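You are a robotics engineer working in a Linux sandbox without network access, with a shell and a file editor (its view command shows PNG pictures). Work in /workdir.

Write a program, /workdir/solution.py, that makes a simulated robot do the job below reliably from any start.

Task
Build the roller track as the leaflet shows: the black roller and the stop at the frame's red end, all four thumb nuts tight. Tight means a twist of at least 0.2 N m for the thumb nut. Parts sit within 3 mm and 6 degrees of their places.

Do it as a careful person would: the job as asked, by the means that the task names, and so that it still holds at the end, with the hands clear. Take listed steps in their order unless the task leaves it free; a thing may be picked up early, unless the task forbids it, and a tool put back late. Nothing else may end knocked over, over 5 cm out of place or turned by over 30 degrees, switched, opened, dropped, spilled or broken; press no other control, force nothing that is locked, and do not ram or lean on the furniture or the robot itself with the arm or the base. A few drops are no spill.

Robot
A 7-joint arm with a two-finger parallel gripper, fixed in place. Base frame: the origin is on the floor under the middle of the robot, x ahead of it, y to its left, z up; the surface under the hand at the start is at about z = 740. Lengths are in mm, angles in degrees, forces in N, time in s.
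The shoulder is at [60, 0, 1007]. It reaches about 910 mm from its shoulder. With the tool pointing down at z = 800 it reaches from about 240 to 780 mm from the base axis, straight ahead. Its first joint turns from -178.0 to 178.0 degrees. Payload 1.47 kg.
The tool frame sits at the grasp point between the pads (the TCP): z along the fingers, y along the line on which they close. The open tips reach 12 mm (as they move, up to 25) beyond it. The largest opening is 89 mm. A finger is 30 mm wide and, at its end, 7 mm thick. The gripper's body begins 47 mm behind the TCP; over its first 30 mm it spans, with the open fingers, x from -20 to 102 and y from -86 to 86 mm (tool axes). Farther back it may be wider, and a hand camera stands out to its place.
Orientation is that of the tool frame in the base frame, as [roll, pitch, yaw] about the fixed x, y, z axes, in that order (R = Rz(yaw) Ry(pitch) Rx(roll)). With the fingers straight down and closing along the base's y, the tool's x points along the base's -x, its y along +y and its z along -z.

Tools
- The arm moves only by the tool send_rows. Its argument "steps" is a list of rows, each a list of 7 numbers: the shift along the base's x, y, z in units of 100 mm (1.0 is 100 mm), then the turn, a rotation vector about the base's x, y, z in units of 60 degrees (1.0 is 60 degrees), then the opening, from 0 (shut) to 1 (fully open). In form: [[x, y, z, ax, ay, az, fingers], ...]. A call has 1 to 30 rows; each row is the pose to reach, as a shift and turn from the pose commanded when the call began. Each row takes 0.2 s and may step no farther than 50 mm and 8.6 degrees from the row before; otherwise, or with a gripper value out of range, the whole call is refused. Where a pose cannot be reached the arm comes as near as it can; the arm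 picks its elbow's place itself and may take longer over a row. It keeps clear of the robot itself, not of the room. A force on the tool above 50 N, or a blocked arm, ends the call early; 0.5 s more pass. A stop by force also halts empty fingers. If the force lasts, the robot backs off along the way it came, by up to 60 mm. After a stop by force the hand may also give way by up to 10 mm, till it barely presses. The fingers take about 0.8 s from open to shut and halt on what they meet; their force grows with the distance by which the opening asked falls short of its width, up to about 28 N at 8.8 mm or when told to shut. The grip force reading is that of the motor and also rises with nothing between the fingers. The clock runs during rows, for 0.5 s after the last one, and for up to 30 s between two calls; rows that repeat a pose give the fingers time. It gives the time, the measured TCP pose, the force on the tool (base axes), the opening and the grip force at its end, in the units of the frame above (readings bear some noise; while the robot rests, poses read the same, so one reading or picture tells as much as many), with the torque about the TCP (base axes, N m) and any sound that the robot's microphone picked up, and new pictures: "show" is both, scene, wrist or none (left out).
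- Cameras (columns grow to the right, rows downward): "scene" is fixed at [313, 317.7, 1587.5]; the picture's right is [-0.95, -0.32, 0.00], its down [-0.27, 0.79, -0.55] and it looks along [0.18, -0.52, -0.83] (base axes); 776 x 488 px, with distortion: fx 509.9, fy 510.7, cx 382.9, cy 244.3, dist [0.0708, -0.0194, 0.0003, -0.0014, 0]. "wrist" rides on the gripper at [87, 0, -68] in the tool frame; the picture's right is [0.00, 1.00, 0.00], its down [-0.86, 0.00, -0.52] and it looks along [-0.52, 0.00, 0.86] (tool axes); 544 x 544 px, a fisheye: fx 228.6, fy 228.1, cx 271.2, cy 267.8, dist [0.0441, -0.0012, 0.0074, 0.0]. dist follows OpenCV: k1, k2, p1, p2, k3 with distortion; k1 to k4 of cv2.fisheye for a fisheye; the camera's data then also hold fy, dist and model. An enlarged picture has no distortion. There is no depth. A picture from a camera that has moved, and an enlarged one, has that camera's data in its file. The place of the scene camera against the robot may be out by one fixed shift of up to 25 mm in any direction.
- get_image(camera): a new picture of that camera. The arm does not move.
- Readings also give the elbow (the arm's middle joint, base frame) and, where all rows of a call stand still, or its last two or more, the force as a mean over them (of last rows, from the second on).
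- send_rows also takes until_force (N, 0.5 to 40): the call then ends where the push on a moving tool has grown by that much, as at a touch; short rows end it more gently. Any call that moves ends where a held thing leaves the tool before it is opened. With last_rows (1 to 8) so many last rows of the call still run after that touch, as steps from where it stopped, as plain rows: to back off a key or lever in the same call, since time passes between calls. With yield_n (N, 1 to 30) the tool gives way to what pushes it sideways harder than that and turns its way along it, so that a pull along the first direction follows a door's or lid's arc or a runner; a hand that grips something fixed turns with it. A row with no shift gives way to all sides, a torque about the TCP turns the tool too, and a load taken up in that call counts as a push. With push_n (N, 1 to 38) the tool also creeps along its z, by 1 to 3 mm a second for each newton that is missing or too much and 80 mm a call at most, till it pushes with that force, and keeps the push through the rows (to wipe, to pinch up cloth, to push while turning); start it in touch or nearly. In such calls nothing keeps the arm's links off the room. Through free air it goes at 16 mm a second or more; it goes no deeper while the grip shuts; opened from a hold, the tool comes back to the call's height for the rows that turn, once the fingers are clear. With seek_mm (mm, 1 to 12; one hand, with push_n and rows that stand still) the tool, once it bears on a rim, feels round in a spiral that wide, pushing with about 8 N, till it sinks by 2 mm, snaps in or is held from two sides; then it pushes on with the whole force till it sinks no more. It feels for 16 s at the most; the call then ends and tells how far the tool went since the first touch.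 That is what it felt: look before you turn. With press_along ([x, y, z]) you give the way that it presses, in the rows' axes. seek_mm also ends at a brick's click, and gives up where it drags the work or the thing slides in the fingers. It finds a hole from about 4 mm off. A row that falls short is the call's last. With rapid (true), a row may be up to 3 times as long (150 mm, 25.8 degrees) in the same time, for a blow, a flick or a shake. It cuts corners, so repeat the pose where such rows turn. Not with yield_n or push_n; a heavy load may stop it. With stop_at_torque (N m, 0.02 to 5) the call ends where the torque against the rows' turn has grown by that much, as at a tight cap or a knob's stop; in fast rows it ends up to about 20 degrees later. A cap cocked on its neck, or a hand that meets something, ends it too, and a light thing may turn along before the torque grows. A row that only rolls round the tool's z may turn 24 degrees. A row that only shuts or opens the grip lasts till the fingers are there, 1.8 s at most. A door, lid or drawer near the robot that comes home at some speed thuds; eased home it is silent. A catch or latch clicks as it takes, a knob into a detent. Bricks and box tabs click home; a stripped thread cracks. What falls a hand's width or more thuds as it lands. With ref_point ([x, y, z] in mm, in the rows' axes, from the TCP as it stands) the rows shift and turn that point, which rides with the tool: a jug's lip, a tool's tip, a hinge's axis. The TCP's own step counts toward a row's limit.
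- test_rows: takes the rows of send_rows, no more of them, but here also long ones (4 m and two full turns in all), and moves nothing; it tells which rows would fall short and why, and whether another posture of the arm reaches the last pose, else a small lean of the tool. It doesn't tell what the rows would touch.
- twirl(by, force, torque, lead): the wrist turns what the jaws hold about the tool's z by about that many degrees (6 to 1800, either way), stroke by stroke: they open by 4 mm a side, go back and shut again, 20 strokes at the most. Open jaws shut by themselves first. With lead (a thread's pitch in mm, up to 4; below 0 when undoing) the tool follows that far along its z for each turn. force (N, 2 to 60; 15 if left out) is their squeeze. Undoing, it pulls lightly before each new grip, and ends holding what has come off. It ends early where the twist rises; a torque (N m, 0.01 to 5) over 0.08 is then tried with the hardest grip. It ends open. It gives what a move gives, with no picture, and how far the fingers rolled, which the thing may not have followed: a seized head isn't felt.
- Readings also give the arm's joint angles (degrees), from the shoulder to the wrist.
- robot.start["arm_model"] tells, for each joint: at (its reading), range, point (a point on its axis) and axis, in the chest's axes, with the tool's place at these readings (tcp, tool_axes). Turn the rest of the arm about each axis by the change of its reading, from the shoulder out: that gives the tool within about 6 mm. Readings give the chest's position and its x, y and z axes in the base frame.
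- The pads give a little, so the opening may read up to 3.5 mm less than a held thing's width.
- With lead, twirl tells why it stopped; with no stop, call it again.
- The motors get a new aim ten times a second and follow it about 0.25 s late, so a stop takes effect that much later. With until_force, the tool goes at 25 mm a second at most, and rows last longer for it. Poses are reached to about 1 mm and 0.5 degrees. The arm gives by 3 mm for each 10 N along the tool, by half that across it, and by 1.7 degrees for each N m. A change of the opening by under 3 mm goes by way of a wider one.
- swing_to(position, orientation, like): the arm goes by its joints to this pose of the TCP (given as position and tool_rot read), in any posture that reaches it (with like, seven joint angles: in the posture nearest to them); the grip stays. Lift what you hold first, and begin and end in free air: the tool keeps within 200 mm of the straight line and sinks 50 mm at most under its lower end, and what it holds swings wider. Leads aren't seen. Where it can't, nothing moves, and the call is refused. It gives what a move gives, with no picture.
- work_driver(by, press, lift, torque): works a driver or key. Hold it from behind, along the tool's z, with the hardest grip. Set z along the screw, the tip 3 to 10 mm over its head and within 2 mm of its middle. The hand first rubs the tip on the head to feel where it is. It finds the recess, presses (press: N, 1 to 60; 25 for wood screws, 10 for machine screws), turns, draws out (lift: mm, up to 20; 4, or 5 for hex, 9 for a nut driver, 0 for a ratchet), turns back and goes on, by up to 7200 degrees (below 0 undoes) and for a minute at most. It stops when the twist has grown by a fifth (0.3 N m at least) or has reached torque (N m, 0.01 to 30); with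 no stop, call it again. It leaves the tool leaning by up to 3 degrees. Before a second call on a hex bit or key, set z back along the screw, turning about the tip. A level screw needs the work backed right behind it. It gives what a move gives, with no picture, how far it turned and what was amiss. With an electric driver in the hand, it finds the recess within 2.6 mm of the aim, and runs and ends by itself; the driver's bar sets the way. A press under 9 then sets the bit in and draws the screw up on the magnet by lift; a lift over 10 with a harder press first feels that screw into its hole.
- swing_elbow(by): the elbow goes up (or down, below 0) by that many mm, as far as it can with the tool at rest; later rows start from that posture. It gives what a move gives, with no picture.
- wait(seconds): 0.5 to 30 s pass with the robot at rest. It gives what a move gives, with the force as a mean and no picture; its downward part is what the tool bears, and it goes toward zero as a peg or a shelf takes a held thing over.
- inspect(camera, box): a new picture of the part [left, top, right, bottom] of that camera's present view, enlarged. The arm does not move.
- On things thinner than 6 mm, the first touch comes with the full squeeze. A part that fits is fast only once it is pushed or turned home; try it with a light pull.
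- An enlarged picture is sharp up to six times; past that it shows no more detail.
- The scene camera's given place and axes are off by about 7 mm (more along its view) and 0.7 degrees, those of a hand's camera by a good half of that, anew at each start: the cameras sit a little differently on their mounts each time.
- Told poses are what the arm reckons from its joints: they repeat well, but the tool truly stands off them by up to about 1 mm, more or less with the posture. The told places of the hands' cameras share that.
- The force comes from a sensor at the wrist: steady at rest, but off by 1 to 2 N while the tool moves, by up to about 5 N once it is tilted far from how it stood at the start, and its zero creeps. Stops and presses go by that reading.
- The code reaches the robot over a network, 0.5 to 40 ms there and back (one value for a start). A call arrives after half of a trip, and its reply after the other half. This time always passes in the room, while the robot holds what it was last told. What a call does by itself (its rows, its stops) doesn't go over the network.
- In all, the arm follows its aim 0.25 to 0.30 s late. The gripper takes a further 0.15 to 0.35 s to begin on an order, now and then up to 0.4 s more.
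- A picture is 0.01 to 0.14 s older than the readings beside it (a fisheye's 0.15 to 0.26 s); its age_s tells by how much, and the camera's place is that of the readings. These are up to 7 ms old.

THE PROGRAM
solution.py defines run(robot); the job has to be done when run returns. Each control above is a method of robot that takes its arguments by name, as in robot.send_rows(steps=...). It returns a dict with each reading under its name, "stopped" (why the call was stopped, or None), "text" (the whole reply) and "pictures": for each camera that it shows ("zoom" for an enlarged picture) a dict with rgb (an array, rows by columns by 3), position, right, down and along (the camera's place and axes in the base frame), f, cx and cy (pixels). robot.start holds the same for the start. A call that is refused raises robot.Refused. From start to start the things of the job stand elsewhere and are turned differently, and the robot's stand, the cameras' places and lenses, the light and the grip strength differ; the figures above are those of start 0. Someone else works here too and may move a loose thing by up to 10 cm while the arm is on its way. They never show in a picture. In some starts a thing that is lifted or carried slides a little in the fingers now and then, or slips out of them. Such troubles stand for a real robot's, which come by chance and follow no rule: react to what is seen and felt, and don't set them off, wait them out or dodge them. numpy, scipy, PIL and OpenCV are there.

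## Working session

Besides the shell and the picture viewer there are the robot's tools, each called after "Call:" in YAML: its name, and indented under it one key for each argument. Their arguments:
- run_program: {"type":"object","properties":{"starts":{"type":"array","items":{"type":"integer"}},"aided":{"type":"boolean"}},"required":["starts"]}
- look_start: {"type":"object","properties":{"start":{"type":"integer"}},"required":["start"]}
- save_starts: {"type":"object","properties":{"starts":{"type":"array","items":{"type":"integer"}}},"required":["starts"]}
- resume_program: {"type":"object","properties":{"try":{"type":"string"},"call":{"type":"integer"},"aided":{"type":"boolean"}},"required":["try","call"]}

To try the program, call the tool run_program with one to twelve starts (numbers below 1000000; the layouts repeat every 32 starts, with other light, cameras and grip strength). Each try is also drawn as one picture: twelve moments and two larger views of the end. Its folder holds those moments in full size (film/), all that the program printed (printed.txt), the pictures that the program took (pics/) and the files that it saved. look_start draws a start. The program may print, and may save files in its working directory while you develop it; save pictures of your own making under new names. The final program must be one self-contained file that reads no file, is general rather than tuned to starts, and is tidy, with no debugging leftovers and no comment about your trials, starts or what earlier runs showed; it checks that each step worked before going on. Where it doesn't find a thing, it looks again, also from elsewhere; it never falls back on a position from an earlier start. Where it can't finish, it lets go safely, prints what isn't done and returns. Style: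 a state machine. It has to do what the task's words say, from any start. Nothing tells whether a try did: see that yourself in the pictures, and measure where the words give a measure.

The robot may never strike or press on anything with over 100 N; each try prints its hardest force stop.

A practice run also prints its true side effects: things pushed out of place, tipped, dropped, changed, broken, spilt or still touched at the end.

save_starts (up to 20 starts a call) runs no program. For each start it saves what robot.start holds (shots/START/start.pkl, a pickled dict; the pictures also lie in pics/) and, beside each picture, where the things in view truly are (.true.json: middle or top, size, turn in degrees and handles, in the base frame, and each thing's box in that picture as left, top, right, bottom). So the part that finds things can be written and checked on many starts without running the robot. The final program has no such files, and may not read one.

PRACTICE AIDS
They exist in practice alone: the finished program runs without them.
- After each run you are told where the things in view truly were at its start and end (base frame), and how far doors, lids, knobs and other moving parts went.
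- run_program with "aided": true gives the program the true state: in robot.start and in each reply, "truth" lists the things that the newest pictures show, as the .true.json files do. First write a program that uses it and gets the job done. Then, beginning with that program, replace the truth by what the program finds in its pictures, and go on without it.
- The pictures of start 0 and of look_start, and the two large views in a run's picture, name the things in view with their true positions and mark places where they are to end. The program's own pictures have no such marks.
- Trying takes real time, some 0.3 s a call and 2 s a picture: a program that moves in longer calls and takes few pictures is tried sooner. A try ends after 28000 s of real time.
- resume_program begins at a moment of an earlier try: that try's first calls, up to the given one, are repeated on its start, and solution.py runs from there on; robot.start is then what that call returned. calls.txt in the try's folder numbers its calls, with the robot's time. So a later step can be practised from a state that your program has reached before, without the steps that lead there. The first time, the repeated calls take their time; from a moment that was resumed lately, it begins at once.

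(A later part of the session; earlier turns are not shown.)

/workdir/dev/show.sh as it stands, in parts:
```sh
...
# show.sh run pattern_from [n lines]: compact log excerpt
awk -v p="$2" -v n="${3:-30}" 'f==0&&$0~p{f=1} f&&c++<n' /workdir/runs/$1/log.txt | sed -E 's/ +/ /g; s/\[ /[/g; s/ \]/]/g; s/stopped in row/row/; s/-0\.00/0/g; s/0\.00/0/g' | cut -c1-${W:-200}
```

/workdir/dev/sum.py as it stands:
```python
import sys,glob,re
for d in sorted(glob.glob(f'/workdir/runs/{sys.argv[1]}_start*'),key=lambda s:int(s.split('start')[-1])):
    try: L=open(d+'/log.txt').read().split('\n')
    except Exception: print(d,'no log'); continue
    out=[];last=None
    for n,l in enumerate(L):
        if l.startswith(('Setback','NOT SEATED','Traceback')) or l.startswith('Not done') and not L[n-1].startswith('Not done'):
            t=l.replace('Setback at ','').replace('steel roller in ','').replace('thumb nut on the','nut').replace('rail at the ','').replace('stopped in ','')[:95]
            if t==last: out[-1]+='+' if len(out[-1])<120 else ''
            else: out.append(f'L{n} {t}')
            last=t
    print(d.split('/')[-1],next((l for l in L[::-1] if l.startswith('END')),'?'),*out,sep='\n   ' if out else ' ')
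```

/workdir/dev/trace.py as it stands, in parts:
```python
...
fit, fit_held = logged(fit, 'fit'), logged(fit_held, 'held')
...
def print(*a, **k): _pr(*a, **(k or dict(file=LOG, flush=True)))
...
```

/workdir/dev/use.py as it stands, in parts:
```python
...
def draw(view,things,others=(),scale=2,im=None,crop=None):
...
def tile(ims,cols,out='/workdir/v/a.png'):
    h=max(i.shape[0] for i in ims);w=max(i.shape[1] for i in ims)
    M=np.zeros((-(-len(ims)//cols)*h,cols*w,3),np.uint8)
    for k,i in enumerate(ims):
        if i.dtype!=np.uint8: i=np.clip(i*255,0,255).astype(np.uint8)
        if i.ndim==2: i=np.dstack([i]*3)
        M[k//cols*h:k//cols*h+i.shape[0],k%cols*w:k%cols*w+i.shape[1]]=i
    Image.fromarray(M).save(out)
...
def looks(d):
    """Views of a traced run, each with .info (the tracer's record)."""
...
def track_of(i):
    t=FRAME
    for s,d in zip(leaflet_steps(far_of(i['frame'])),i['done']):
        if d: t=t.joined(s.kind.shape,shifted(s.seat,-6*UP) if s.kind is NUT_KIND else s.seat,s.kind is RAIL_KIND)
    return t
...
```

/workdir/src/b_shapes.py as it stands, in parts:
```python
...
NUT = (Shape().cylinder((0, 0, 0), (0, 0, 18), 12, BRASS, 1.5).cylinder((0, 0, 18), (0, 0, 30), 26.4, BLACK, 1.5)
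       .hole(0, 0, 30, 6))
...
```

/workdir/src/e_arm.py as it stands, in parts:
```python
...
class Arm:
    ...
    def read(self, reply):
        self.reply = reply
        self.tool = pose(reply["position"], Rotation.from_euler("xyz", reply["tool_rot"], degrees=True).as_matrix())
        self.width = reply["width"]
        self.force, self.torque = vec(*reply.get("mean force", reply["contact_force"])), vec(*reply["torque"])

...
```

```bash
cd /workdir; python3 dev/sum.py 019
```

```text
019_start0
   END 348.6
   L315 nut far red end: the nut doesn't go onto its stud.+
   L336 nut far red end: the arm fell short.+
   L348 nut far red end: row 6: the force on the tool passed its limit at 50 N (the readings are from a
   L354 nut far red end: the arm fell short.
   L360 nut far red end: row 7: the force on the tool passed its limit at 50 N (the readings are from a
   L366 nut far red end: row 6: the force on the tool passed its limit at 50 N (the readings are from a+++++
   L401 Not done: nut far red end.
019_start2 END 793.2
019_start3
   END 634.9
   L36 slot 1: row 9: the held thing left the tool; the commanded pose is now the measured one.
   L350 nut far red end: the nut doesn't go onto its stud.
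   L356 nut far red end: the arm fell short.
   L375 nut far red end: the nut doesn't go onto its stud.
   L489 nut far plain end: the frame is not to be seen.+++++++++
   L635 Not done: nut far plain end.
019_start5
   END 861.7
   L249 far rail: the fingers didn't close on the part.
   L334 nut far red end: the nut doesn't go onto its stud.
   L591 nut near plain end: the fingers met something on the way to the part.++++++++++++
   L799 Not done: nut near plain end.
019_start6
   END 892.2
   L324 nut far red end: the frame is not to be seen.
   L440 nut far plain end: the nut doesn't go onto its stud.
   L446 nut far plain end: the arm fell short.
   L452 nut far plain end: row 5: the held thing left the tool; the commanded pose is now the measured 
   L473 nut far plain end: the arm fell short.
019_start7
   END 951.3
   L242 stop in slot 8: the part doesn't go onto its seat.++
   L641 nut near plain end: the nut doesn't go onto its stud.++
019_start11
   END 512.6
   L276 near rail: the fingers didn't close on the part.++++++++++++
   L496 Not done: near rail.
019_start23
   END 378.2
   L317 nut far red end: the frame is not to be seen.+++++++++
   L463 Not done: nut far red end.
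```

```bash
cd /workdir; sed -n 290,372p runs/019_start0/log.txt | sed -E 's/ +/ /g; s/\[ /[/g; s/ \]/]/g; s/stopped in row/row/; s/-0\.00/0/g; s/0\.00/0/g' | cut -c1-260
```

```text
 fit track q0.89 s168 (464.1 -258.1 740.0 | -0.10 0.01 -93.18) moved (0.1 0.5 -0.0 | -0.10 0.01 0.01) 0.1s
 fit RAIL q0.93 s81 (388.6 -253.9 790.1 | 0.07 -0.01 86.82) moved (-0.0 0.7 0.0 | -0.03 0 0) 0.0s
 fit RAIL q0.58 s43 (391.1 -253.4 798.0 | 0.15 4.14 87.85) moved (0.6 -1.8 -0.0 | -0.02 -0.02 1.02) 0.0s
 fit RAIL q0.51 s22 (390.6 -254.9 798.0 | 0.16 -4.15 85.94) moved (-1.0 -1.3 -0.0 | 0 0.02 -0.87) 0.0s
 fit RAIL q0.26 s-13 (387.6 -250.1 806.1 | 0.10 0 86.69) moved (3.7 1.9 0.0 | 0 0.01 -0.13) 0.0s
== approach | thumb nut on the far rail at the red end 
 #147 t259.7 n11 [298.3 -107.9 838.9] [-24.5 -0.2 0.] e [-0.5 0.8 -0.] F [0.7 -0.1 -0.5] T [-0.06 0.02 0.01] w 42.1 0.1 q [108 45 -127 165 44 55 -32] S202 
 #148 LOOK 37
 parts 0.2s (311.6 -421.1 740.0 | 0 0 0) (310.9 -289.4 740.0 | 0 0 -0.02) (287.3 -231.2 740.0 | 0 0 -0.04) (298.6 -108.5 740.0 | 0 0 -0.06)
== take | thumb nut on the far rail at the red end 
 #149 t261.1 n1 [299. -108.3 814.9] [-24.5 -0.2 0.] e [0.4 0.2 -0.] F [0.6 -0.1 -0.2] T [-0.04 -0.01 0.01] w 42.1 0.0 q [106 40 -122 166 47 48 -33] S195 
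 #150 t263.2 n8 until_for=8 [298.2 -108.5 778.6] [-24.5 -0.2 0.] e [-0.4 -0. -0.3] F [0.2 0. 0.] T [0. 0.03 0.01] w 42.1 0.0 q [101 30 -113 167 50 37 -35] S188 
 #151 t265.1 n1 [298.1 -108.3 778.4] [-24.5 -0.2 0.] e [-0.5 0.2 -0.5] F [0.2 0. 0.2] T [-0.03 0.03 0.01] w 26.5 28.3 q [101 30 -113 167 50 37 -35] S187 
 #152 t266.5 n4 [299. -108.3 808.9] [-24.4 -0. -0.1] e [0.4 0.2 -0.] F [0. 0.2 0.1] T [-0.04 0. 0.] w 26.5 27.7 q [106 38 -121 166 47 46 -34] S193 
== align | thumb nut on the far rail at the red end held (0.0 0.0 38.9 | 180 0 0)
 #153 t269.9 n12 [553.4 -373.3 862.6] [-32.8 0.2 0.1] e [-0.4 -0.1 -0.3] F [0.5 -0.4 -0.5] T [0.04 0.06 0.01] w 26.5 27.4 q [-1 46 -50 85 37 67 -25] S551 
 #154 LOOK 38
 held NUT q0.77 s48 (553.2 -373.5 823.7 | 0.10 -0.20 -32.80) moved (-0.2 -0.3 0.0 | 0 0 0) 0.1s
 fit track q0.56 s136 (462.2 -258.1 739.0 | -0.15 0.05 -93.02) moved (0.2 -1.9 -1.0 | -0.15 0.05 0.16) 0.2s
== insert | thumb nut on the far rail at the red end held (0.2 0.3 38.9 | 180 0 0)
 #155 t271.6 n2 [552.5 -372.8 848.] [-33.3 -0.1 -0.3] e [-0.3 0.2 0.5] F [0.4 -0. -0.4] T [0. 0.07 0.01] w 26.5 27.3 q [-1 48 -51 85 39 66 -26] S549 
 #156 t273.2 n8 yield_n=2 until_for=6 [553. -372.7 838.4] [-33.3 -0.2 -0.3] e [0.4 0.2 5.9] F [0.6 0.1 0.8] T [0.03 -0.01 0.02] w 26.5 27.7 q [-1 48 -50 86 39 65 -26] S548 STOP row 6: the force on the tool changed by as much as was asked; the commanded pos 
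== feel | thumb nut on the far rail at the red end held (0.2 0.3 38.9 | 180 0 0)
 #157 t290.4 n1 push_n=8 seek_mm=5 press_alo=[0, 0, -1] [552.8 -372.5 838.] [-35.6 0.6 -0.3] e [-0.2 0.2 -0.4] F [-0.4 -0.3 7.] T [0.08 -0.01 0.02] w 26.0 27.9 q [-2 47 -49 87 38 63 -23] S545 
 seek [-0.2, 0.2, -0.4] None
!! SETBACK the nut doesn't go onto its stud
Setback at thumb nut on the far rail at the red end: the nut doesn't go onto its stud.
== recover | thumb nut on the far rail at the red end held (0.2 0.3 38.9 | 180 0 0)
 #158 t291.4 n2 [549.3 -369.8 851.5] [-35.7 0.3 -0.3] e [-3.5 2.7 -6.5] F [0.3 0.7 1.6] T [-0.08 0.05 0.] w 26.0 27.8 q [-1 45 -49 87 36 64 -22] S544 STOP short 
== align | thumb nut on the far rail at the red end held (0.2 0.3 38.9 | 180 0 0)
 #159 t292.5 n1 [552. -372.4 861.9] [-32.9 -0.5 -0.] e [-0.5 0.5 -1.] F [0.2 0.1 -0.2] T [0.01 0.04 0.01] w 26.0 28.1 q [-2 45 -49 85 35 67 -24] S553 
 #160 LOOK 39
 held NUT q0.74 s44 (550.6 -372.1 823.0 | 0.01 0.50 -32.90) moved (-0.8 -0.2 0.0 | 0 0 0) 0.1s
 fit track q0.57 s136 (458.5 -257.2 739.6 | -0.03 0.05 -93.59) moved (-0.7 -3.7 -0.4 | -0.03 0.05 -0.57) 0.2s
== insert | thumb nut on the far rail at the red end held (1.0 0.5 38.9 | 179.99 0 0)
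 #161 t294.1 n2 [548.9 -373.4 848.1] [-33.9 -0. 0.1] e [0.3 -0.2 -0.2] F [0.4 -0.2 -0.5] T [0.01 0.08 0.01] w 26.0 27.2 q [-2 46 -48 87 36 64 -24] S546 
 #162 t295.9 n8 yield_n=2 until_for=6 [548.4 -372.6 838.2] [-33.4 -0.2 0.1] e [-0.4 0.7 4.9] F [0. 0. 0.4] T [0. 0.08 0.01] w 26.0 28.3 q [-3 46 -48 87 37 63 -25] S545 STOP row 7: the force on the tool changed by as much as was asked; the commanded pos 
== feel | thumb nut on the far rail at the red end held (1.0 0.5 38.9 | 179.99 0 0)
 #163 t313.0 n1 push_n=8 seek_mm=5 press_alo=[0, 0, -1] [548.2 -372.4 837.8] [-35.3 0.7 0.2] e [-0.2 0.2 -0.4] F [-0.6 -0.1 7.2] T [-0.01 0.12 0.] w 26.0 27.8 q [-3 45 -46 88 36 61 -22] S541 
 seek [-0.2, 0.2, -0.4] None
!! SETBACK the nut doesn't go onto its stud
Setback at thumb nut on the far rail at the red end: the nut doesn't go onto its stud.
== recover | thumb nut on the far rail at the red end held (1.0 0.5 38.9 | 179.99 0 0)
 #164 t314.0 n2 [543.7 -374. 840.6] [-35.6 0.2 0.2] e [-4.5 -1.6 -17.2] F [6. -9.2 -17.6] T [-0.13 -0.21 -0.02] w 26.0 27.8 q [-3 44 -46 89 35 62 -22] S541 STOP short 
== align | thumb nut on the far rail at the red end held (1.0 0.5 38.9 | 179.99 0 0)
 #165 t315.5 n3 [547.6 -366. 864.7] [-33.2 -0.9 0.6] e [-1. 7.1 1.8] F [-2.3 4. -22.5] T [0.26 -0.12 0.] w 26.5 27.9 q [-4 42 -46 86 32 66 -22] S548 STOP short 
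!! SETBACK the arm fell short
Setback at thumb nut on the far rail at the red end: the arm fell short.
== recover | thumb nut on the far rail at the red end held (1.0 0.5 38.9 | 179.99 0 0)
 #166 t316.5 n2 [547.9 -367.4 885.1] [-33.3 -0.8 0.7] e [0.3 -1.4 0.4] F [-2.4 3.5 -22.5] T [0.27 -0.12 0.03] w 26.8 28.3 q [-4 41 -46 85 31 68 -22] S553 
== put_down | thumb nut on the far rail at the red end held (1.0 0.5 38.9 | 179.99 0 0)
 #167 t319.6 n11 [305.3 -115.9 831.2] [-24.7 1.6 -0.1] e [5.6 -7.4 18.3] F [-4.3 2.4 19.4] T [0.22 0.08 0.05] w 26.0 27.7 q [15 -36 -47 166 -38 46 26] S201 STOP short 
!! SETBACK the arm fell short
Setback at thumb nut on the far rail at the red end: the arm fell short.
== recover | thumb nut on the far rail at the red end held (1.0 0.5 38.9 | 179.99 0 0)
 #168 t321.4 n2 [302. -113.2 840.5] [-24.5 1. -0.5] e [-3.3 2.7 -10.7] F [0.3 -0.4 1.1] T [-0.01 0.06 0.] w 26.0 27.5 q [14 -39 -45 166 -36 49 27] S203 STOP short 
== put_down | thumb nut on the far rail at the red end held (1.0 0.5 38.9 | 179.99 0 0)
 #169 t322.9 n4 [302. -109.7 826.9] [-24.6 -0.5 -0.3] e [2.3 -1.2 14.] F [-2.9 -0.9 21.5] T [-0.04 0.07 0.] w 26.5 27.7 q [17 -35 -47 166 -36 47 27] S203 STOP row 6: the force on the tool passed its limit at 50 N (the readings are from af 
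!! SETBACK row 6: the force on the tool passed its limit at 50 N (the readings are from after the stop); the commanded pose is now the measured one
Setback at thumb nut on the far rail at the red end: row 6: the force on the tool passed its limit at 50 N (the readings are from after the stop); the commanded pose is now the measured one.
== recover | thumb nut on the far rail at the red end held (1.0 0.5 38.9 | 179.99 0 0)
 #170 t324.7 n2 [301.7 -110.4 847.4] [-24.6 -0.5 -0.3] e [-0.3 -0.7 0.5] F [0.4 0.1 -0.3] T [-0.03 0.06 0.01] w 26.5 27.6 q [16 -39 -44 164 -34 52 26] S211 
== put_down | thumb nut on the far rail at the red end held (1.0 0.5 38.9 | 179.99 0 0)
 #171 t326.5 n4 [302. -109.6 822.6] [-24.2 0.2 0.5] e [2.3 -1.1 9.7] F [-5.9 2.5 23.5] T [0.1 0.11 0.03] w 26.0 27.8 q [16 -35 -48 166 -37 45 26] S199 STOP short 
!! SETBACK the arm fell short
Setback at thumb nut on the far rail at the red end: the arm fell short.
== recover | thumb nut on the far rail at the red end held (1.0 0.5 38.9 | 179.99 0 0)
 #172 t327.4 n2 [299.2 -109.3 833.7] [-24.2 -0.2 0.2] e [-2.8 0.3 -8.9] F [0.3 -0.5 1.] T [0.01 0.02 0.01] w 26.0 27.4 q [15 -38 -46 166 -36 48 26] S202 STOP short 
== put_down | thumb nut on the far rail at the red end held (1.0 0.5 38.9 | 179.99 0 0)
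 #173 t329.2 n5 [300.8 -107.9 821.2] [-24.3 -0.2 0.2] e [1.1 0.6 8.3] F [-1.8 1.1 11.2] T [0.05 0.07 0.01] w 26.0 28.1 q [16 -34 -48 167 -36 45 26] S198 STOP row 7: the force on the tool passed its limit at 50 N (the readings are from af 
!! SETBACK row 7: the force on the tool passed its limit at 50 N (the readings are from after the stop); the commanded pose is now the measured one
Setback at thumb nut on the far rail at the red end: row 7: the force on the tool passed its limit at 50 N (the readings are from after the stop); the commanded pose is now the measured one.
== recover | thumb nut on the far rail at the red end held (1.0 0.5 38.9 | 179.99 0 0)
 #174 t330.2 n2 [300.6 -108.3 841.] [-24.3 -0.2 0.2] e [-0.2 -0.4 -0.2] F [0.5 -0.2 0.1] T [0. 0.06 0.] w 26.0 27.5 q [15 -39 -45 165 -35 50 26] S205 
== put_down | thumb nut on the far rail at the red end held (1.0 0.5 38.9 | 179.99 0 0)
 #175 t331.8 n4 [301. -109.5 821.4] [-24.8 -1. 0.2] e [1.3 -1. 8.5] F [-2.2 0.6 13.7] T [0.07 0.04 0.02] w 26.0 28.0 q [17 -34 -48 166 -35 45 26] S203 STOP row 6: the force on the tool passed its limit at 50 N (the readings are from af 
!! SETBACK row 6: the force on the tool passed its limit at 50 N (the readings are from after the stop); the commanded pose is now the measured one
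Setback at thumb nut on the far rail at the red end: row 6: the force on the tool passed its limit at 50 N (the readings are from after the stop); the commanded pose is now the measured one.
== recover | thumb nut on the far rail at the red end held (1.0 0.5 38.9 | 179.99 0 0)
 #176 t332.7 n2 [300. -109.3 840.9] [-24.9 -1. 0.1] e [-1. 0.2 -0.5] F [0.4 -0.1 0.] T [0.01 0.05 0.] w 26.0 28.1 q [15 -38 -45 165 -34 51 26] S209 
== put_down | thumb nut on the far rail at the red end held (1.0 0.5 38.9 | 179.99 0 0)
 #177 t334.3 n4 [299.7 -108.3 820.9] [-23.8 -0.4 -0.1] e [-0. 0.2 8.] F [-1.9 0.8 9.9] T [0.03 0.01 0.03] w 26.0 28.2 q [16 -34 -48 166 -36 45 26] S198 STOP row 6: the force on the tool passed its limit at 50 N (the readings are from af 
!! SETBACK row 6: the force on the tool passed its limit at 50 N (the readings are from after the stop); the commanded pose is now the measured one
```

```bash
cd /workdir; cat > dev/c.sh <<'E'
#!/bin/bash
# c.sh run from to : compact log lines
sed -n "$2,$3p" /workdir/runs/$1/log.txt | sed -E 's/ +/ /g; s/\[ /[/g; s/ \]/]/g; s/stopped in row/row/; s/-0\.00/0/g; s/0\.00/0/g; s/the force on the tool changed by as much.*/touch/; s/the torque against.*/torque/; s/thumb nut on the/nut/; s/ q \[[^]]*\]//' | cut -c1-${W:-200}
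E
chmod +x dev/c.sh
for s in 2 3 5 6 7 23; do echo "#### $s"; grep -n -B3 -A1 'seek_mm' runs/019_start$s/log.txt | grep -v '^--' | grep -v '== feel' | sed -E 's/ +/ /g; s/\[ /[/g; s/ \]/]/g; s/ q \[[^]]*\]//; s/STOP row.*//; s/push_n=8 seek_mm=5 press_alo=\[0, 0, -1\]/SEEK/; s/yield_n=2 until_for=6/PRESS/' | cut -c1-170; done
```

```text
#### 2
310- #155 t272.9 n2 [572.2 -350.3 848.4] [-40.2 -0. -0.2] e [-0.2 0.3 0.1] F [-0.1 -0.4 -0.5] T [0.03 -0.05 -0.01] w 26.4 27.8 S552 
311- #156 t274.6 n8 PRESS [573. -350.8 839.3] [-40.2 0. -0.1] e [0.7 -0.3 6.] F [0.2 -0.2 0.3] T [0.03 -0.09 -0.02] w 26.4 28.0 S551 STOP stopped in row 6: the force on t
313: #157 t279.0 n1 SEEK [572.7 -350.5 839.3] [-40.7 1.2 0.1] e [-0.3 0.3 0.] F [-0.8 0.9 6.8] T [0.05 -0.05 -0.02] w 26.4 27.3 S545 STOP stopped in row 2: it sank and be
314- seek [-0.4, 0.2, 0.0] stopped in row 2: it sank and bears again, or is held from two sides; the commanded pose is now the measured one
395- #223 t406.0 n2 [611.8 -134.6 847.6] [-9.9 0.2 0.] e [0.2 -0.1 0.4] F [0.1 -0.4 -0.5] T [0.04 -0.02 -0.02] w 26.8 27.4 S499 
396- #224 t407.6 n8 PRESS [612.3 -134.6 838.6] [-9.9 0.2 0.] e [0.6 -0. 6.4] F [0.3 -0.6 0.4] T [0.06 0.01 -0.01] w 26.8 27.7 S498 STOP stopped in row 6: the force on the
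398: #225 t415.2 n1 SEEK [611.6 -134.4 838.6] [-10.4 1.2 0.] e [-0.7 0.2 0.] F [-1. -0.5 7.4] T [0.05 -0.05 -0.09] w 26.4 28.2 S493 STOP stopped in row 2: it sank and bea
399- seek [-0.7, 0.1, -0.2] stopped in row 2: it sank and bears again, or is held from two sides; the commanded pose is now the measured one
480- #291 t541.1 n2 [384.1 -317.7 848.] [-40.2 0.2 -0.2] e [-0.3 0. 0.6] F [0.2 -0.3 -0.2] T [0.02 0. -0.02] w 26.8 28.2 S387 
481- #292 t542.8 n8 PRESS [384.2 -317.6 839.1] [-40.3 0.1 0.2] e [-0.1 0.1 6.7] F [0.2 0.2 0.6] T [0.02 0.05 -0.02] w 26.8 28.0 S386 STOP stopped in row 6: the force on t
483: #293 t550.3 n1 SEEK [383.7 -317.2 838.9] [-40.7 1.1 0.3] e [-0.5 0.4 -0.2] F [-0.6 0.1 7.3] T [0.08 0.01 -0.05] w 26.4 28.1 S380 STOP stopped in row 2: it sank and b
484- seek [-0.5, 0.5, -0.1] stopped in row 2: it sank and bears again, or is held from two sides; the commanded pose is now the measured one
565- #359 t676.5 n2 [423.4 -101. 846.7] [-9.7 -0.4 -0.2] e [0.2 -0.2 -0.6] F [0.4 -0.8 -0.4] T [0.12 0.05 -0.01] w 26.8 27.5 S315 
566- #360 t678.2 n8 PRESS [423.4 -100.7 838.4] [-9.7 -0.4 -0.2] e [0.1 0.2 6.1] F [-0.4 -0.5 0.3] T [0.07 0.01 -0.01] w 26.8 28.0 S313 STOP stopped in row 6: the force on
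568: #361 t685.1 n1 SEEK [423.1 -100.7 838.2] [-9.9 0.3 -0.1] e [-0.3 0. -0.2] F [-0.8 -0.6 7.5] T [0.08 -0.03 -0.02] w 26.8 28.5 S309 STOP stopped in row 2: it sank and 
569- seek [-0.3, 0.0, -0.1] stopped in row 2: it sank and bears again, or is held from two sides; the commanded pose is now the measured one
#### 3
345- #172 t346.6 n2 [275.7 600.3 846.7] [76.3 -0.2 0.1] e [0.3 0.1 -0.1] F [0.4 0.4 0.4] T [-0.06 0.05 0.] w 26.3 28.1 S569 
346- #173 t348.4 n8 PRESS [275.5 601. 838.8] [75.8 -0. 0.2] e [-0. 0.7 7.] F [-0.3 1.2 1.2] T [-0.08 0.03 -0.01] w 26.3 28.2 S568 STOP stopped in row 7: the force on the 
348: #174 t365.5 n1 SEEK [275. 600.6 838.2] [75.9 0.4 0.3] e [-0.5 -0.4 -0.6] F [0.3 -0.4 8.] T [-0.12 0.1 -0.01] w 26.0 27.5 S566 
349- seek [-0.2, -0.4, -0.6] None
370- #182 t373.9 n2 [282.7 609.6 847.5] [73.6 0.1 0.2] e [-0.2 -0.2 -0.8] F [0.3 0.6 0.3] T [-0.06 0.03 -0.01] w 26.3 28.3 S579 
371- #183 t375.2 n8 PRESS [282.6 609.8 846.7] [73.6 0.1 0.2] e [-0.2 0.1 13.4] F [0.3 0. 1.1] T [-0.06 0.07 0.] w 26.3 27.5 S579 STOP stopped in row 5: the force on the t
373: #184 t383.0 n1 SEEK [291.4 606.4 835.] [73.2 0.2 -1.] e [8.8 -3.4 -11.7] F [0.1 -1.4 7.3] T [-0.04 0.04 -0.01] w 26.3 27.7 S577 STOP stopped in row 2: it sank and be
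374- seek [8.8, -3.6, -11.7] stopped in row 2: it sank and bears again, or is held from two sides; the commanded pose is now the measured one
405- #201 t408.0 n2 [282.2 609.2 847.2] [74.1 0.5 0.3] e [-0.2 -0.3 -0.6] F [0.2 0.4 0.5] T [-0.04 -0.01 -0.01] w 26.0 27.2 S577 
406- #202 t409.7 n8 PRESS [282.6 609.7 838.8] [74.1 0.5 0.2] e [0.3 0.3 6.] F [0.1 0.8 1.] T [-0.04 -0.05 0.01] w 26.0 28.3 S576 STOP stopped in row 7: the force on the t
408: #203 t415.7 n1 SEEK [282.5 609.6 838.7] [73.7 1. 0.] e [-0.1 -0.1 -0.1] F [0.3 -1.1 8.2] T [-0.15 -0.01 -0.01] w 26.0 27.7 S574 STOP stopped in row 2: it sank and be
409- seek [-0.1, -0.2, -0.1] stopped in row 2: it sank and bears again, or is held from two sides; the commanded pose is now the measured one
#### 5
329- #164 t295.0 n2 [597.8 -334.6 848.8] [-30. -0.3 -0.1] e [0. 0.2 0.1] F [1. -0.5 -1.4] T [0.04 0.16 0.] w 26.3 24.2 S566 
330- #165 t296.7 n8 PRESS [598. -334.9 839.2] [-30. -0.2 -0.1] e [0.2 -0.2 5.5] F [1. -0.2 -1.] T [-0.01 0.08 0.] w 26.3 24.0 S564 STOP stopped in row 7: the force on the
332: #166 t313.9 n1 SEEK [598. -335. 838.7] [-31.3 0. 0.3] e [0. -0.1 -0.5] F [0.9 0.2 6.3] T [0.16 0.17 -0.03] w 26.3 24.4 S563 
333- seek [-0.1, -0.1, -0.6] None
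344- #170 t317.6 n2 [596.3 -336.6 848.5] [-30.2 -0.5 0.] e [0.1 -0.4 0.] F [1.1 -0.3 -1.6] T [0.05 0.17 -0.01] w 26.3 24.6 S566 
345- #171 t319.5 n8 PRESS [596.5 -336.2 838.5] [-30.2 -0.5 0.] e [0.2 0.2 5.] F [1.5 0. -0.6] T [0.04 0.16 0.] w 26.3 23.4 S565 STOP stopped in row 7: the force on the to
347: #172 t332.4 n1 SEEK [596.2 -335.9 838.1] [-31.1 0.4 -0.1] e [-0.3 0.3 -0.4] F [1.4 -0.2 5.8] T [0.01 0.09 -0.04] w 25.9 23.8 S560 STOP stopped in row 2: it sank and 
348- seek [-0.3, 0.3, -0.4] stopped in row 2: it sank and bears again, or is held from two sides; the commanded pose is now the measured one
429- #238 t457.7 n2 [597.1 -116. 846.6] [-15.2 -0.4 -0.2] e [0.2 -0.4 -0.7] F [1. -0.9 -1.4] T [0.08 0.15 0.] w 25.9 24.1 S483 
430- #239 t459.4 n8 PRESS [597.7 -116. 839.2] [-15.2 -0.2 -0.3] e [0.7 -0.2 6.9] F [1. -0.9 -0.9] T [0.13 0.06 -0.02] w 25.9 24.0 S482 STOP stopped in row 6: the force on
432: #240 t466.3 n1 SEEK [597.3 -115.9 839.1] [-14.9 0.9 -0.1] e [-0.4 0.1 -0.1] F [-0.8 -0.4 6.] T [0.11 0.07 0.] w 25.9 24.3 S476 STOP stopped in row 2: it sank and bea
433- seek [-0.4, 0.1, -0.1] stopped in row 2: it sank and bears again, or is held from two sides; the commanded pose is now the measured one
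514- #306 t594.5 n2 [403.9 -335.4 848.6] [-45.2 -0.3 0.2] e [-0.3 -0.6 0.2] F [0.9 -1.2 -1.7] T [0.16 0.11 0.01] w 26.6 24.5 S415 
515- #307 t596.5 n8 PRESS [403.9 -334.7 839.3] [-45.3 0.2 -0.] e [-0.1 0.4 5.9] F [0.4 -0.6 -0.4] T [0.18 0.12 -0.02] w 26.6 23.8 S411 STOP stopped in row 8: the force on
517: #308 t604.3 n1 SEEK [403.4 -334.2 839.] [-45.5 1.2 0.1] e [-0.5 0.5 -0.3] F [0.2 -0.6 6.3] T [0.13 0.04 -0.04] w 26.6 23.5 S405 STOP stopped in row 2: it sank and be
518- seek [-0.5, 0.5, -0.2] stopped in row 2: it sank and bears again, or is held from two sides; the commanded pose is now the measured one
#### 6
313- #157 t274.4 n2 [733.3 276. 850.5] [17.4 10. 0.2] e [0.3 -0. 0.5] F [-0.2 -0.2 -0.6] T [0. -0.05 -0.01] w 27.3 28.6 S614 
314- #158 t276.2 n8 PRESS [733.3 276.8 841.] [17.4 10. -0.3] e [0.1 0.8 6.] F [-0.3 -0.1 -0.1] T [0.09 -0.07 -0.01] w 27.3 27.9 S614 STOP stopped in row 7: the force on t
316: #159 t283.3 n1 SEEK [732.9 276.9 840.6] [17.5 11.3 -0.7] e [-0.4 0.1 -0.4] F [-1.7 -1.3 7.] T [0.08 -0.06 0.] w 27.3 28.0 S608 STOP stopped in row 2: it sank and bea
317- seek [-0.4, 0.0, -0.3] stopped in row 2: it sank and bears again, or is held from two sides; the commanded pose is now the measured one
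435- #257 t439.4 n2 [573.1 424.8 847.9] [32.6 0.1 0.2] e [0.3 -0.4 -0.1] F [-0.4 0. -0.6] T [0.01 -0.07 0.01] w 26.7 27.8 S596 
436- #258 t441.1 n8 PRESS [573.5 425.6 839.] [32.6 0.1 0.3] e [0.6 0.6 6.] F [-0.3 -0.1 0.2] T [0.08 -0.07 0.] w 26.7 27.6 S596 STOP stopped in row 6: the force on the to
438: #259 t458.4 n1 SEEK [573.1 425. 838.3] [35.2 0.2 0.] e [-0.4 -0.6 -0.7] F [-0.6 -0.8 6.8] T [-0.13 0.07 0.03] w 26.5 27.8 S595 
439- seek [-0.7, -0.5, -0.6] None
487- #279 t501.9 n2 [588.5 434.1 851.4] [44.9 0.1 0.1] e [0.1 0.3 0.2] F [-0.4 -0.1 -0.7] T [0. -0.08 0.01] w 25.9 27.7 S614 
488- #280 t503.8 n8 PRESS [588.7 433.9 844.1] [44.9 0.1 0.1] e [0.3 -0. 7.9] F [-0.3 -0.4 0.5] T [0.01 -0.04 0.01] w 26.5 27.7 S613 STOP stopped in row 7: the force on th
490: #281 t509.5 n1 SEEK [590.3 435.7 843.6] [44.6 -0.1 -0.2] e [1.6 1.8 -0.5] F [-0.3 -0.2 7.2] T [0.03 -0.06 0.01] w 25.9 27.9 S616 STOP stopped in row 2: it sank and b
491- seek [1.1, 1.3, -0.6] stopped in row 2: it sank and bears again, or is held from two sides; the commanded pose is now the measured one
572- #347 t635.6 n2 [610.6 144. 847.6] [14.9 0.4 0.2] e [0.8 -0.1 0.] F [-0.3 -0.1 -0.5] T [-0.01 -0.1 0.02] w 26.5 27.8 S499 
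573- #348 t637.1 n8 PRESS [610.3 144.4 844.1] [14.9 0.3 0.1] e [0.1 0.4 11.5] F [-1.1 -0.3 0.8] T [0.02 -0.13 0.01] w 26.5 27.8 S499 STOP stopped in row 5: the force on t
575: #349 t642.0 n1 SEEK [608.6 143.3 838.5] [14.9 0.6 0.2] e [-1.7 -1.1 -5.6] F [-1.6 -0.1 6.4] T [0. -0.12 0.01] w 26.5 28.1 S495 STOP stopped in row 2: it sank and bea
576- seek [-2.5, -1.4, -5.9] stopped in row 2: it sank and bears again, or is held from two sides; the commanded pose is now the measured one
657- #415 t769.2 n2 [451.9 298.7 846.9] [29.9 0. -0.1] e [-0.4 0. -0.4] F [-0.4 -0.1 -0.6] T [0.03 -0.06 0.01] w 25.9 27.4 S426 
658- #416 t770.9 n8 PRESS [452.5 298.5 839.] [29.8 0.1 -0.2] e [0.4 -0.2 6.7] F [-0.8 0. -0.2] T [-0.02 -0.18 0.] w 25.9 28.0 S424 STOP stopped in row 6: the force on the
660: #417 t777.5 n1 SEEK [452.2 298.3 838.9] [30.2 1. 0.1] e [-0.3 -0.2 -0.1] F [-2.1 -1.6 7.1] T [0.11 -0.15 0.01] w 25.9 27.9 S420 STOP stopped in row 2: it sank and be
661- seek [-0.2, -0.3, -0.1] stopped in row 2: it sank and bears again, or is held from two sides; the commanded pose is now the measured one
#### 7
380- #189 t330.3 n2 [629.3 -87.1 847.] [-11.9 0.1 -0.1] e [0.1 -0.7 -0.7] F [0.2 -0.1 -0.4] T [0. 0.03 0.] w 26.9 27.7 S507 
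381- #190 t332.1 n8 PRESS [629.4 -87. 838.4] [-11.9 0.2 -0.1] e [0.2 -0.2 5.7] F [0.4 -0.4 0.7] T [0.03 0.01 0.] w 26.9 27.7 S505 STOP stopped in row 7: the force on the 
383: #191 t339.4 n1 SEEK [628. -86.6 838.3] [-11.2 1.3 0.] e [-1.4 0.4 -0.1] F [-0.9 -0.4 7.4] T [0. 0.03 0.03] w 26.2 27.5 S499 STOP stopped in row 2: it sank and bears 
384- seek [-1.4, 0.3, -0.2] stopped in row 2: it sank and bears again, or is held from two sides; the commanded pose is now the measured one
461- #253 t463.9 n2 [584.2 -302.5 848.8] [-27.1 0.4 -0.] e [0.2 -0.1 -0.3] F [0.1 0. -0.] T [-0.02 0. 0.01] w 27.2 28.5 S535 
462- #254 t465.8 n8 PRESS [584.2 -302.1 838.6] [-26.6 0.3 0.] e [0.1 0.3 4.5] F [0.4 0. 0.3] T [0. 0.03 0.01] w 27.2 28.4 S533 STOP stopped in row 7: the force on the too
464: #255 t470.3 n1 SEEK [583.9 -301.9 838.5] [-26.8 1.4 -0.1] e [-0.3 0.2 -0.1] F [-1.6 1.4 7.1] T [0.01 -0.01 0.] w 27.2 27.9 S528 STOP stopped in row 2: it sank and be
465- seek [-0.3, 0.2, -0.1] stopped in row 2: it sank and bears again, or is held from two sides; the commanded pose is now the measured one
551- #323 t601.2 n2 [440.5 -46.7 847.9] [-11.8 -0.1 -0.1] e [-0.1 0.3 -0.2] F [0. 0.2 0.1] T [-0.04 -0.01 0.01] w 27.2 28.1 S320 
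552- #324 t602.9 n8 PRESS [440.3 -47.3 839.2] [-11.8 -0. -0.1] e [-0.2 -0.5 6.1] F [0.4 0.2 0.] T [-0.03 -0.02 -0.01] w 27.2 28.1 S317 STOP stopped in row 7: the force on
554: #325 t611.6 n1 SEEK [439.9 -47.3 838.9] [-11.6 1. 0.2] e [-0.4 0. -0.3] F [-0. 0.1 7.6] T [-0.07 -0.09 0.02] w 27.2 27.5 S312 STOP stopped in row 2: it sank and bear
555- seek [-0.4, 0.0, -0.3] stopped in row 2: it sank and bears again, or is held from two sides; the commanded pose is now the measured one
636- #391 t740.6 n2 [396.4 -263.4 848.4] [-42.3 -0.1 0.1] e [0.3 0. -0.1] F [0.4 -0. 0.1] T [-0.02 0.1 0.01] w 26.2 28.5 S363 
637- #392 t742.5 n8 PRESS [395.8 -263.1 837.8] [-42.3 -0.1 0.1] e [-0.5 0.3 4.3] F [0.9 0.1 0.2] T [-0.06 0.06 0.02] w 26.2 27.6 S359 STOP stopped in row 7: the force on 
639: #393 t759.7 n1 SEEK [395.5 -262.8 837.3] [-42.9 1.5 -0.1] e [-0.3 0.3 -0.5] F [0.1 0.3 7.8] T [-0.09 -0.07 0.01] w 25.9 27.5 S352 
640- seek [-0.3, 0.4, -0.5] None
655- #399 t765.4 n2 [386.6 -254.3 848.7] [-44.4 -0.1 0.2] e [0.2 -0.2 0.3] F [0.4 0.2 0.1] T [0.01 -0.01 0.01] w 25.9 27.9 S350 
656- #400 t767.3 n8 PRESS [385.9 -253.8 837.6] [-44.4 -0.2 0.1] e [-0.6 0.4 4.2] F [-0.5 0.6 1.] T [-0.05 0.07 0.] w 25.9 27.7 S347 STOP stopped in row 8: the force on th
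658: #401 t784.5 n1 SEEK [385.5 -253.2 837.1] [-42.9 1.1 0.1] e [-0.4 0.6 -0.5] F [0.4 0. 7.9] T [0.03 -0.03 -0.02] w 25.9 27.7 S340 
659- seek [-0.3, 0.2, -0.6] None
674- #407 t791.2 n2 [374.6 -247.9 848.1] [-46.6 -0.1 0.1] e [-0.7 0.1 -0.3] F [0.4 0.1 0.1] T [-0.03 0.04 0.] w 25.9 27.9 S337 
675- #408 t793.0 n8 PRESS [374.6 -247.7 838.4] [-46.6 -0.1 -0.] e [-0.3 0.3 5.] F [0.2 0.6 1.1] T [-0.05 0.08 0.01] w 25.9 28.0 S334 STOP stopped in row 7: the force on t
677: #409 t810.1 n1 SEEK [374.6 -247.4 837.5] [-47.5 1.3 -0.] e [0. 0.3 -0.9] F [0.4 0. 7.9] T [-0.05 -0.1 -0.02] w 25.9 27.6 S328 
678- seek [-0.3, 0.3, -0.6] None
709- #426 t833.8 n2 [365.5 -240.1 848.] [-33.7 0.1 -0.] e [-0.3 -0.4 -0.3] F [0.3 0.1 0.2] T [-0.02 -0.01 0.01] w 27.2 28.3 S324 
710- #427 t835.6 n8 PRESS [365.6 -239.6 839.4] [-33.7 0.1 -0.] e [-0. 0.3 6.1] F [0.2 0.1 0.7] T [-0.02 0. 0.01] w 27.2 27.5 S322 STOP stopped in row 7: the force on the 
712: #428 t842.6 n1 SEEK [365.5 -239.5 839.1] [-33.7 0.8 0.1] e [-0.1 0.1 -0.3] F [-0.2 0.9 8.1] T [-0.11 0.07 0.] w 27.2 27.4 S318 STOP stopped in row 2: it sank and bea
713- seek [-0.2, 0.1, -0.2] stopped in row 2: it sank and bears again, or is held from two sides; the commanded pose is now the measured one
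#### 23
```

```bash
cd /workdir; dev/c.sh 019_start23 305 335; dev/c.sh 019_start3 478 500; grep -h -A3 '== align | thumb' runs/019_*/log.txt | grep held\ NUT -c; for s in 0 2 3 5 6 7 23; do grep -A1 'held NUT' runs/019_start$s/log.txt | grep -o 'track q[0-9.]* s[0-9-]*' | cut -c7- | tr '\n' ' '; echo; done
```

```text
 #152 LOOK 39
 parts 0.1s (586.3 96.6 740.0 | 0 0 -0.01) (647.3 46.9 740.0 | 0 0 -0.01) (519.5 132.8 740.0 | 0 0 -0.05) (440.6 205.5 740.0 | 0 0 -0.07)
== take | nut far rail at the red end 
 #153 t269.9 n1 [435.6 203.2 818.8] [28.5 29.8 -0.2] e [-0.4 0.2 -0.3] F [-0.3 -0.4 0.2] T [0.01 0.01 0.03] w 42.0 0.1 S239 
 #154 t272.1 n8 until_for=8 [435.8 202.7 783.4] [28.6 30. 0.3] e [-0.2 -0.3 0.3] F [0. 0. 0.2] T [0. 0.04 0.03] w 42.0 0.1 S243 
 #155 t273.8 n1 [435.7 202.7 783.4] [28.6 30. 0.3] e [-0.3 -0.3 0.3] F [-0. 0.1 0.3] T [0.01 0.03 0.05] w 26.5 28.0 S242 
 #156 t275.2 n4 [436. 202.5 813.2] [28.5 30. 0.2] e [0. -0.5 0.1] F [0.2 -0.1 -0.7] T [0.03 0.04 0.04] w 26.5 27.9 S239 
== align | nut far rail at the red end held (-5.2 0.0 43.1 | 180 -30 0)
 #157 t278.8 n13 [841.2 191.1 867.2] [12.6 30.1 0.3] e [-0.3 -0.2 0.1] F [0.4 0.1 -0.3] T [-0.01 0.04 0.02] w 26.5 27.8 S616 
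 #158 LOOK 40
 held NUT q0.82 s42 (846.8 193.2 824.1 | 0.25 -0.10 12.55) moved (0.6 0.7 -0.0 | -0.01 0 0) 0.0s
 fit track q0.51 s24 (700.5 209.1 739.7 | 0 0.02 -47.40) moved (-1.2 -0.1 -0.3 | 0 0.02 -0.08) 0.1s
!! SETBACK the frame is not to be seen
Setback at nut far rail at the red end: the frame is not to be seen.
== recover | nut far rail at the red end held (-5.8 -0.7 43.1 | -179.99 -30 0)
 #159 t280.0 n2 [841.4 190.6 887.4] [12.6 30.1 0.3] e [0.1 -0.6 0.3] F [0.1 0.2 -0.4] T [-0.02 0.03 0.01] w 26.5 28.1 S617 
== align | nut far rail at the red end held (-5.8 -0.7 43.1 | -179.99 -30 0)
 #160 t281.5 n3 [840.8 190.6 867.1] [12.6 30.1 0.3] e [-0.2 0.1 0.] F [0.2 0.1 -0.4] T [-0.02 0.05 0.02] w 26.5 27.4 S615 
 #161 LOOK 41
 held NUT q0.67 s30 (846.5 192.8 824.0 | 0.25 -0.10 12.55) moved (0.1 0.0 0.0 | 0 0 0) 0.1s
 fit track q0.54 s28 (700.9 208.8 740.1 | 0 0.01 -47.39) moved (-0.8 -0.0 0.1 | 0 0.01 -0.07) 0.1s
!! SETBACK the frame is not to be seen
Setback at nut far rail at the red end: the frame is not to be seen.
== recover | nut far rail at the red end held (-6.0 -0.7 43.1 | -179.99 -30 0)
 #162 t282.8 n2 [840.9 190.2 887.2] [12.6 30. 0.3] e [-0. -0.4 0.1] F [0.2 0. -0.3] T [0. 0.04 0.03] w 26.5 28.2 S617 
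== align | nut far rail at the red end held (-6.0 -0.7 43.1 | -179.99 -30 0)
 #163 t284.3 n3 [840.9 190.6 866.9] [13. 30.1 -0.3] e [0. 0.1 -0.2] F [0.2 0.1 -0.3] T [-0.04 0.05 0.02] w 26.5 27.9 S615 
 #164 LOOK 42
 held NUT q0.79 s40 (846.8 192.4 823.8 | -0.27 -0.10 13.05) moved (0.1 0.0 -0.0 | 0 0 0) 0.1s
 fit track q0.51 s26 (700.5 208.8 739.7 | -0.01 0.02 -47.42) moved (-1.1 -0.3 -0.3 | -0.01 0.02 -0.11) 0.1s
!! SETBACK the frame is not to be seen
 parts 0.2s (505.8 354.8 740.0 | 0 0 -0.10) (404.6 329.9 740.0 | 0 0 -0.06) (457.7 338.7 740.0 | 0 0 -0.09)
== take | nut far rail at the plain end 
 #263 t533.3 n1 [401.7 326.4 818.] [43.7 14.9 -0.] e [0.5 -0.1 0.1] F [-0. 0.2 0.4] T [-0.02 -0.01 -0.02] w 41.7 0.1 S337 
 #264 t535.5 n8 until_for=8 [401. 326.4 782.4] [43.7 14.9 -0.] e [-0.2 -0.1 0.5] F [-0.2 0. 0.9] T [-0.04 -0.02 -0.02] w 41.7 0.0 S335 
 #265 t537.3 n1 [400.9 326.4 782.4] [43.7 14.9 0.1] e [-0.3 -0.1 0.5] F [-0.2 0.1 0.9] T [-0.06 -0.03 -0.02] w 26.9 28.3 S335 
 #266 t538.5 n3 [401.1 326.2 811.8] [43.7 14.9 -0.] e [-0.1 -0.3 -0.1] F [-0.4 0.1 0.5] T [-0.04 -0.04 -0.03] w 26.9 28.0 S336 
== align | nut far rail at the plain end held (-4.8 0.0 41.9 | 180 -15.00 0)
 #267 t541.5 n10 [500.3 601.5 865.8] [58.9 15. -0.2] e [-0. 0.1 -0.1] F [-0.1 0.4 0.4] T [-0.08 -0.02 -0.02] w 26.9 27.9 S613 
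 #268 LOOK 51
 held NUT q0.83 s45 (502.9 605.4 823.9 | -0.19 0 58.95) moved (-0.1 -0.1 0.0 | 0 0 0) 0.0s
 fit track q0.44 s34 (391.5 512.1 741.5 | -0.09 0.04 179.28) moved (-0.4 -0.7 1.5 | -0.09 0.04 0.26) 0.1s
!! SETBACK the frame is not to be seen
Setback at nut far rail at the plain end: the frame is not to be seen.
== recover | nut far rail at the plain end held (-4.7 0.1 41.9 | 180 -15.00 0)
 #269 t542.6 n2 [500.6 601.3 886.9] [58.9 15.1 -0.2] e [0.3 -0.2 1.] F [-0.1 0.3 0.5] T [-0.08 0. -0.03] w 26.9 27.9 S616 
== align | nut far rail at the plain end held (-4.7 0.1 41.9 | 180 -15.00 0)
 #270 t544.2 n3 [500.1 600.9 866.4] [58.9 15. -0.2] e [-0.2 -0.7 0.5] F [0. 0.2 0.2] T [-0.02 0. 0.] w 26.9 27.5 S613 
 #271 LOOK 52
 held NUT q0.98 s58 (502.7 605.1 824.5 | -0.20 0 58.95) moved (0.2 0.2 -0.0 | 0 0 0) 0.0s
 fit track q0.40 s21 (391.9 511.9 739.8 | -0.08 -0.01 179.19) moved (-0.7 -0.4 -0.2 | -0.08 -0.01 0.18) 0.1s
!! SETBACK the frame is not to be seen
Setback at nut far rail at the plain end: the frame is not to be seen.
== recover | nut far rail at the plain end held (-4.9 -0.1 41.9 | -180 -15.00 0)
45
q0.56 s136 q0.57 s136 
q0.64 s168 q0.82 s232 q0.60 s114 q0.91 s128 
q0.78 s254 q0.65 s181 q0.69 s198 q0.71 s210 q0.44 s34 q0.40 s21 q0.44 s32 q0.46 s36 q0.47 s41 q0.45 s34 q0.45 s34 q0.47 s42 q0.47 s40 q0.46 s38 
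q0.71 s200 q0.73 s209 q0.87 s240 q0.89 s210 
q0.55 s104 q0.87 s246 q0.76 s213 q0.80 s232 q0.79 s212 q0.96 s154 
q0.75 s232 q0.60 s112 q0.81 s156 q0.66 s98 q0.65 s78 q0.64 s92 q0.69 s90 q0.63 s90 q0.72 s104 
q0.51 s24 q0.54 s28 q0.51 s26 q0.51 s26 q0.51 s24 q0.52 s26 q0.52 s26 q0.53 s28 q0.49 s23 q0.53 s28 
```

```bash
cd /workdir; cat > /tmp/t1.py <<'E'
exec(open('/workdir/dev/use.py').read())
ims=[]
for d,k in (('019_start0',38),('019_start23',40),('019_start3',51),('019_start6',37)):
    v=looks(d)[k]; i=v.info; T=track_of(i)
    oth=[(NUT,v.tool@i['held'])] if i['held'] is not None else []
    f=fit(v,T,i['frame'],(20,20,1,.1,.1,6),oth); print(i['state'],f.share,f.support)
    ims.append(draw(v,[(T,f.where)],oth,scale=1.5 and 2)[100:1000,50:1038])
tile([cv2.resize(i,None,fx=.8,fy=.8,interpolation=cv2.INTER_AREA) for i in ims],2)
E
python3 /tmp/t1.py
```

```text
align 0.5637755102040817 135.5
align 0.5053763440860215 24.0
align 0.44390243902439025 34.0
approach 0.7596899224806202 165.0
```

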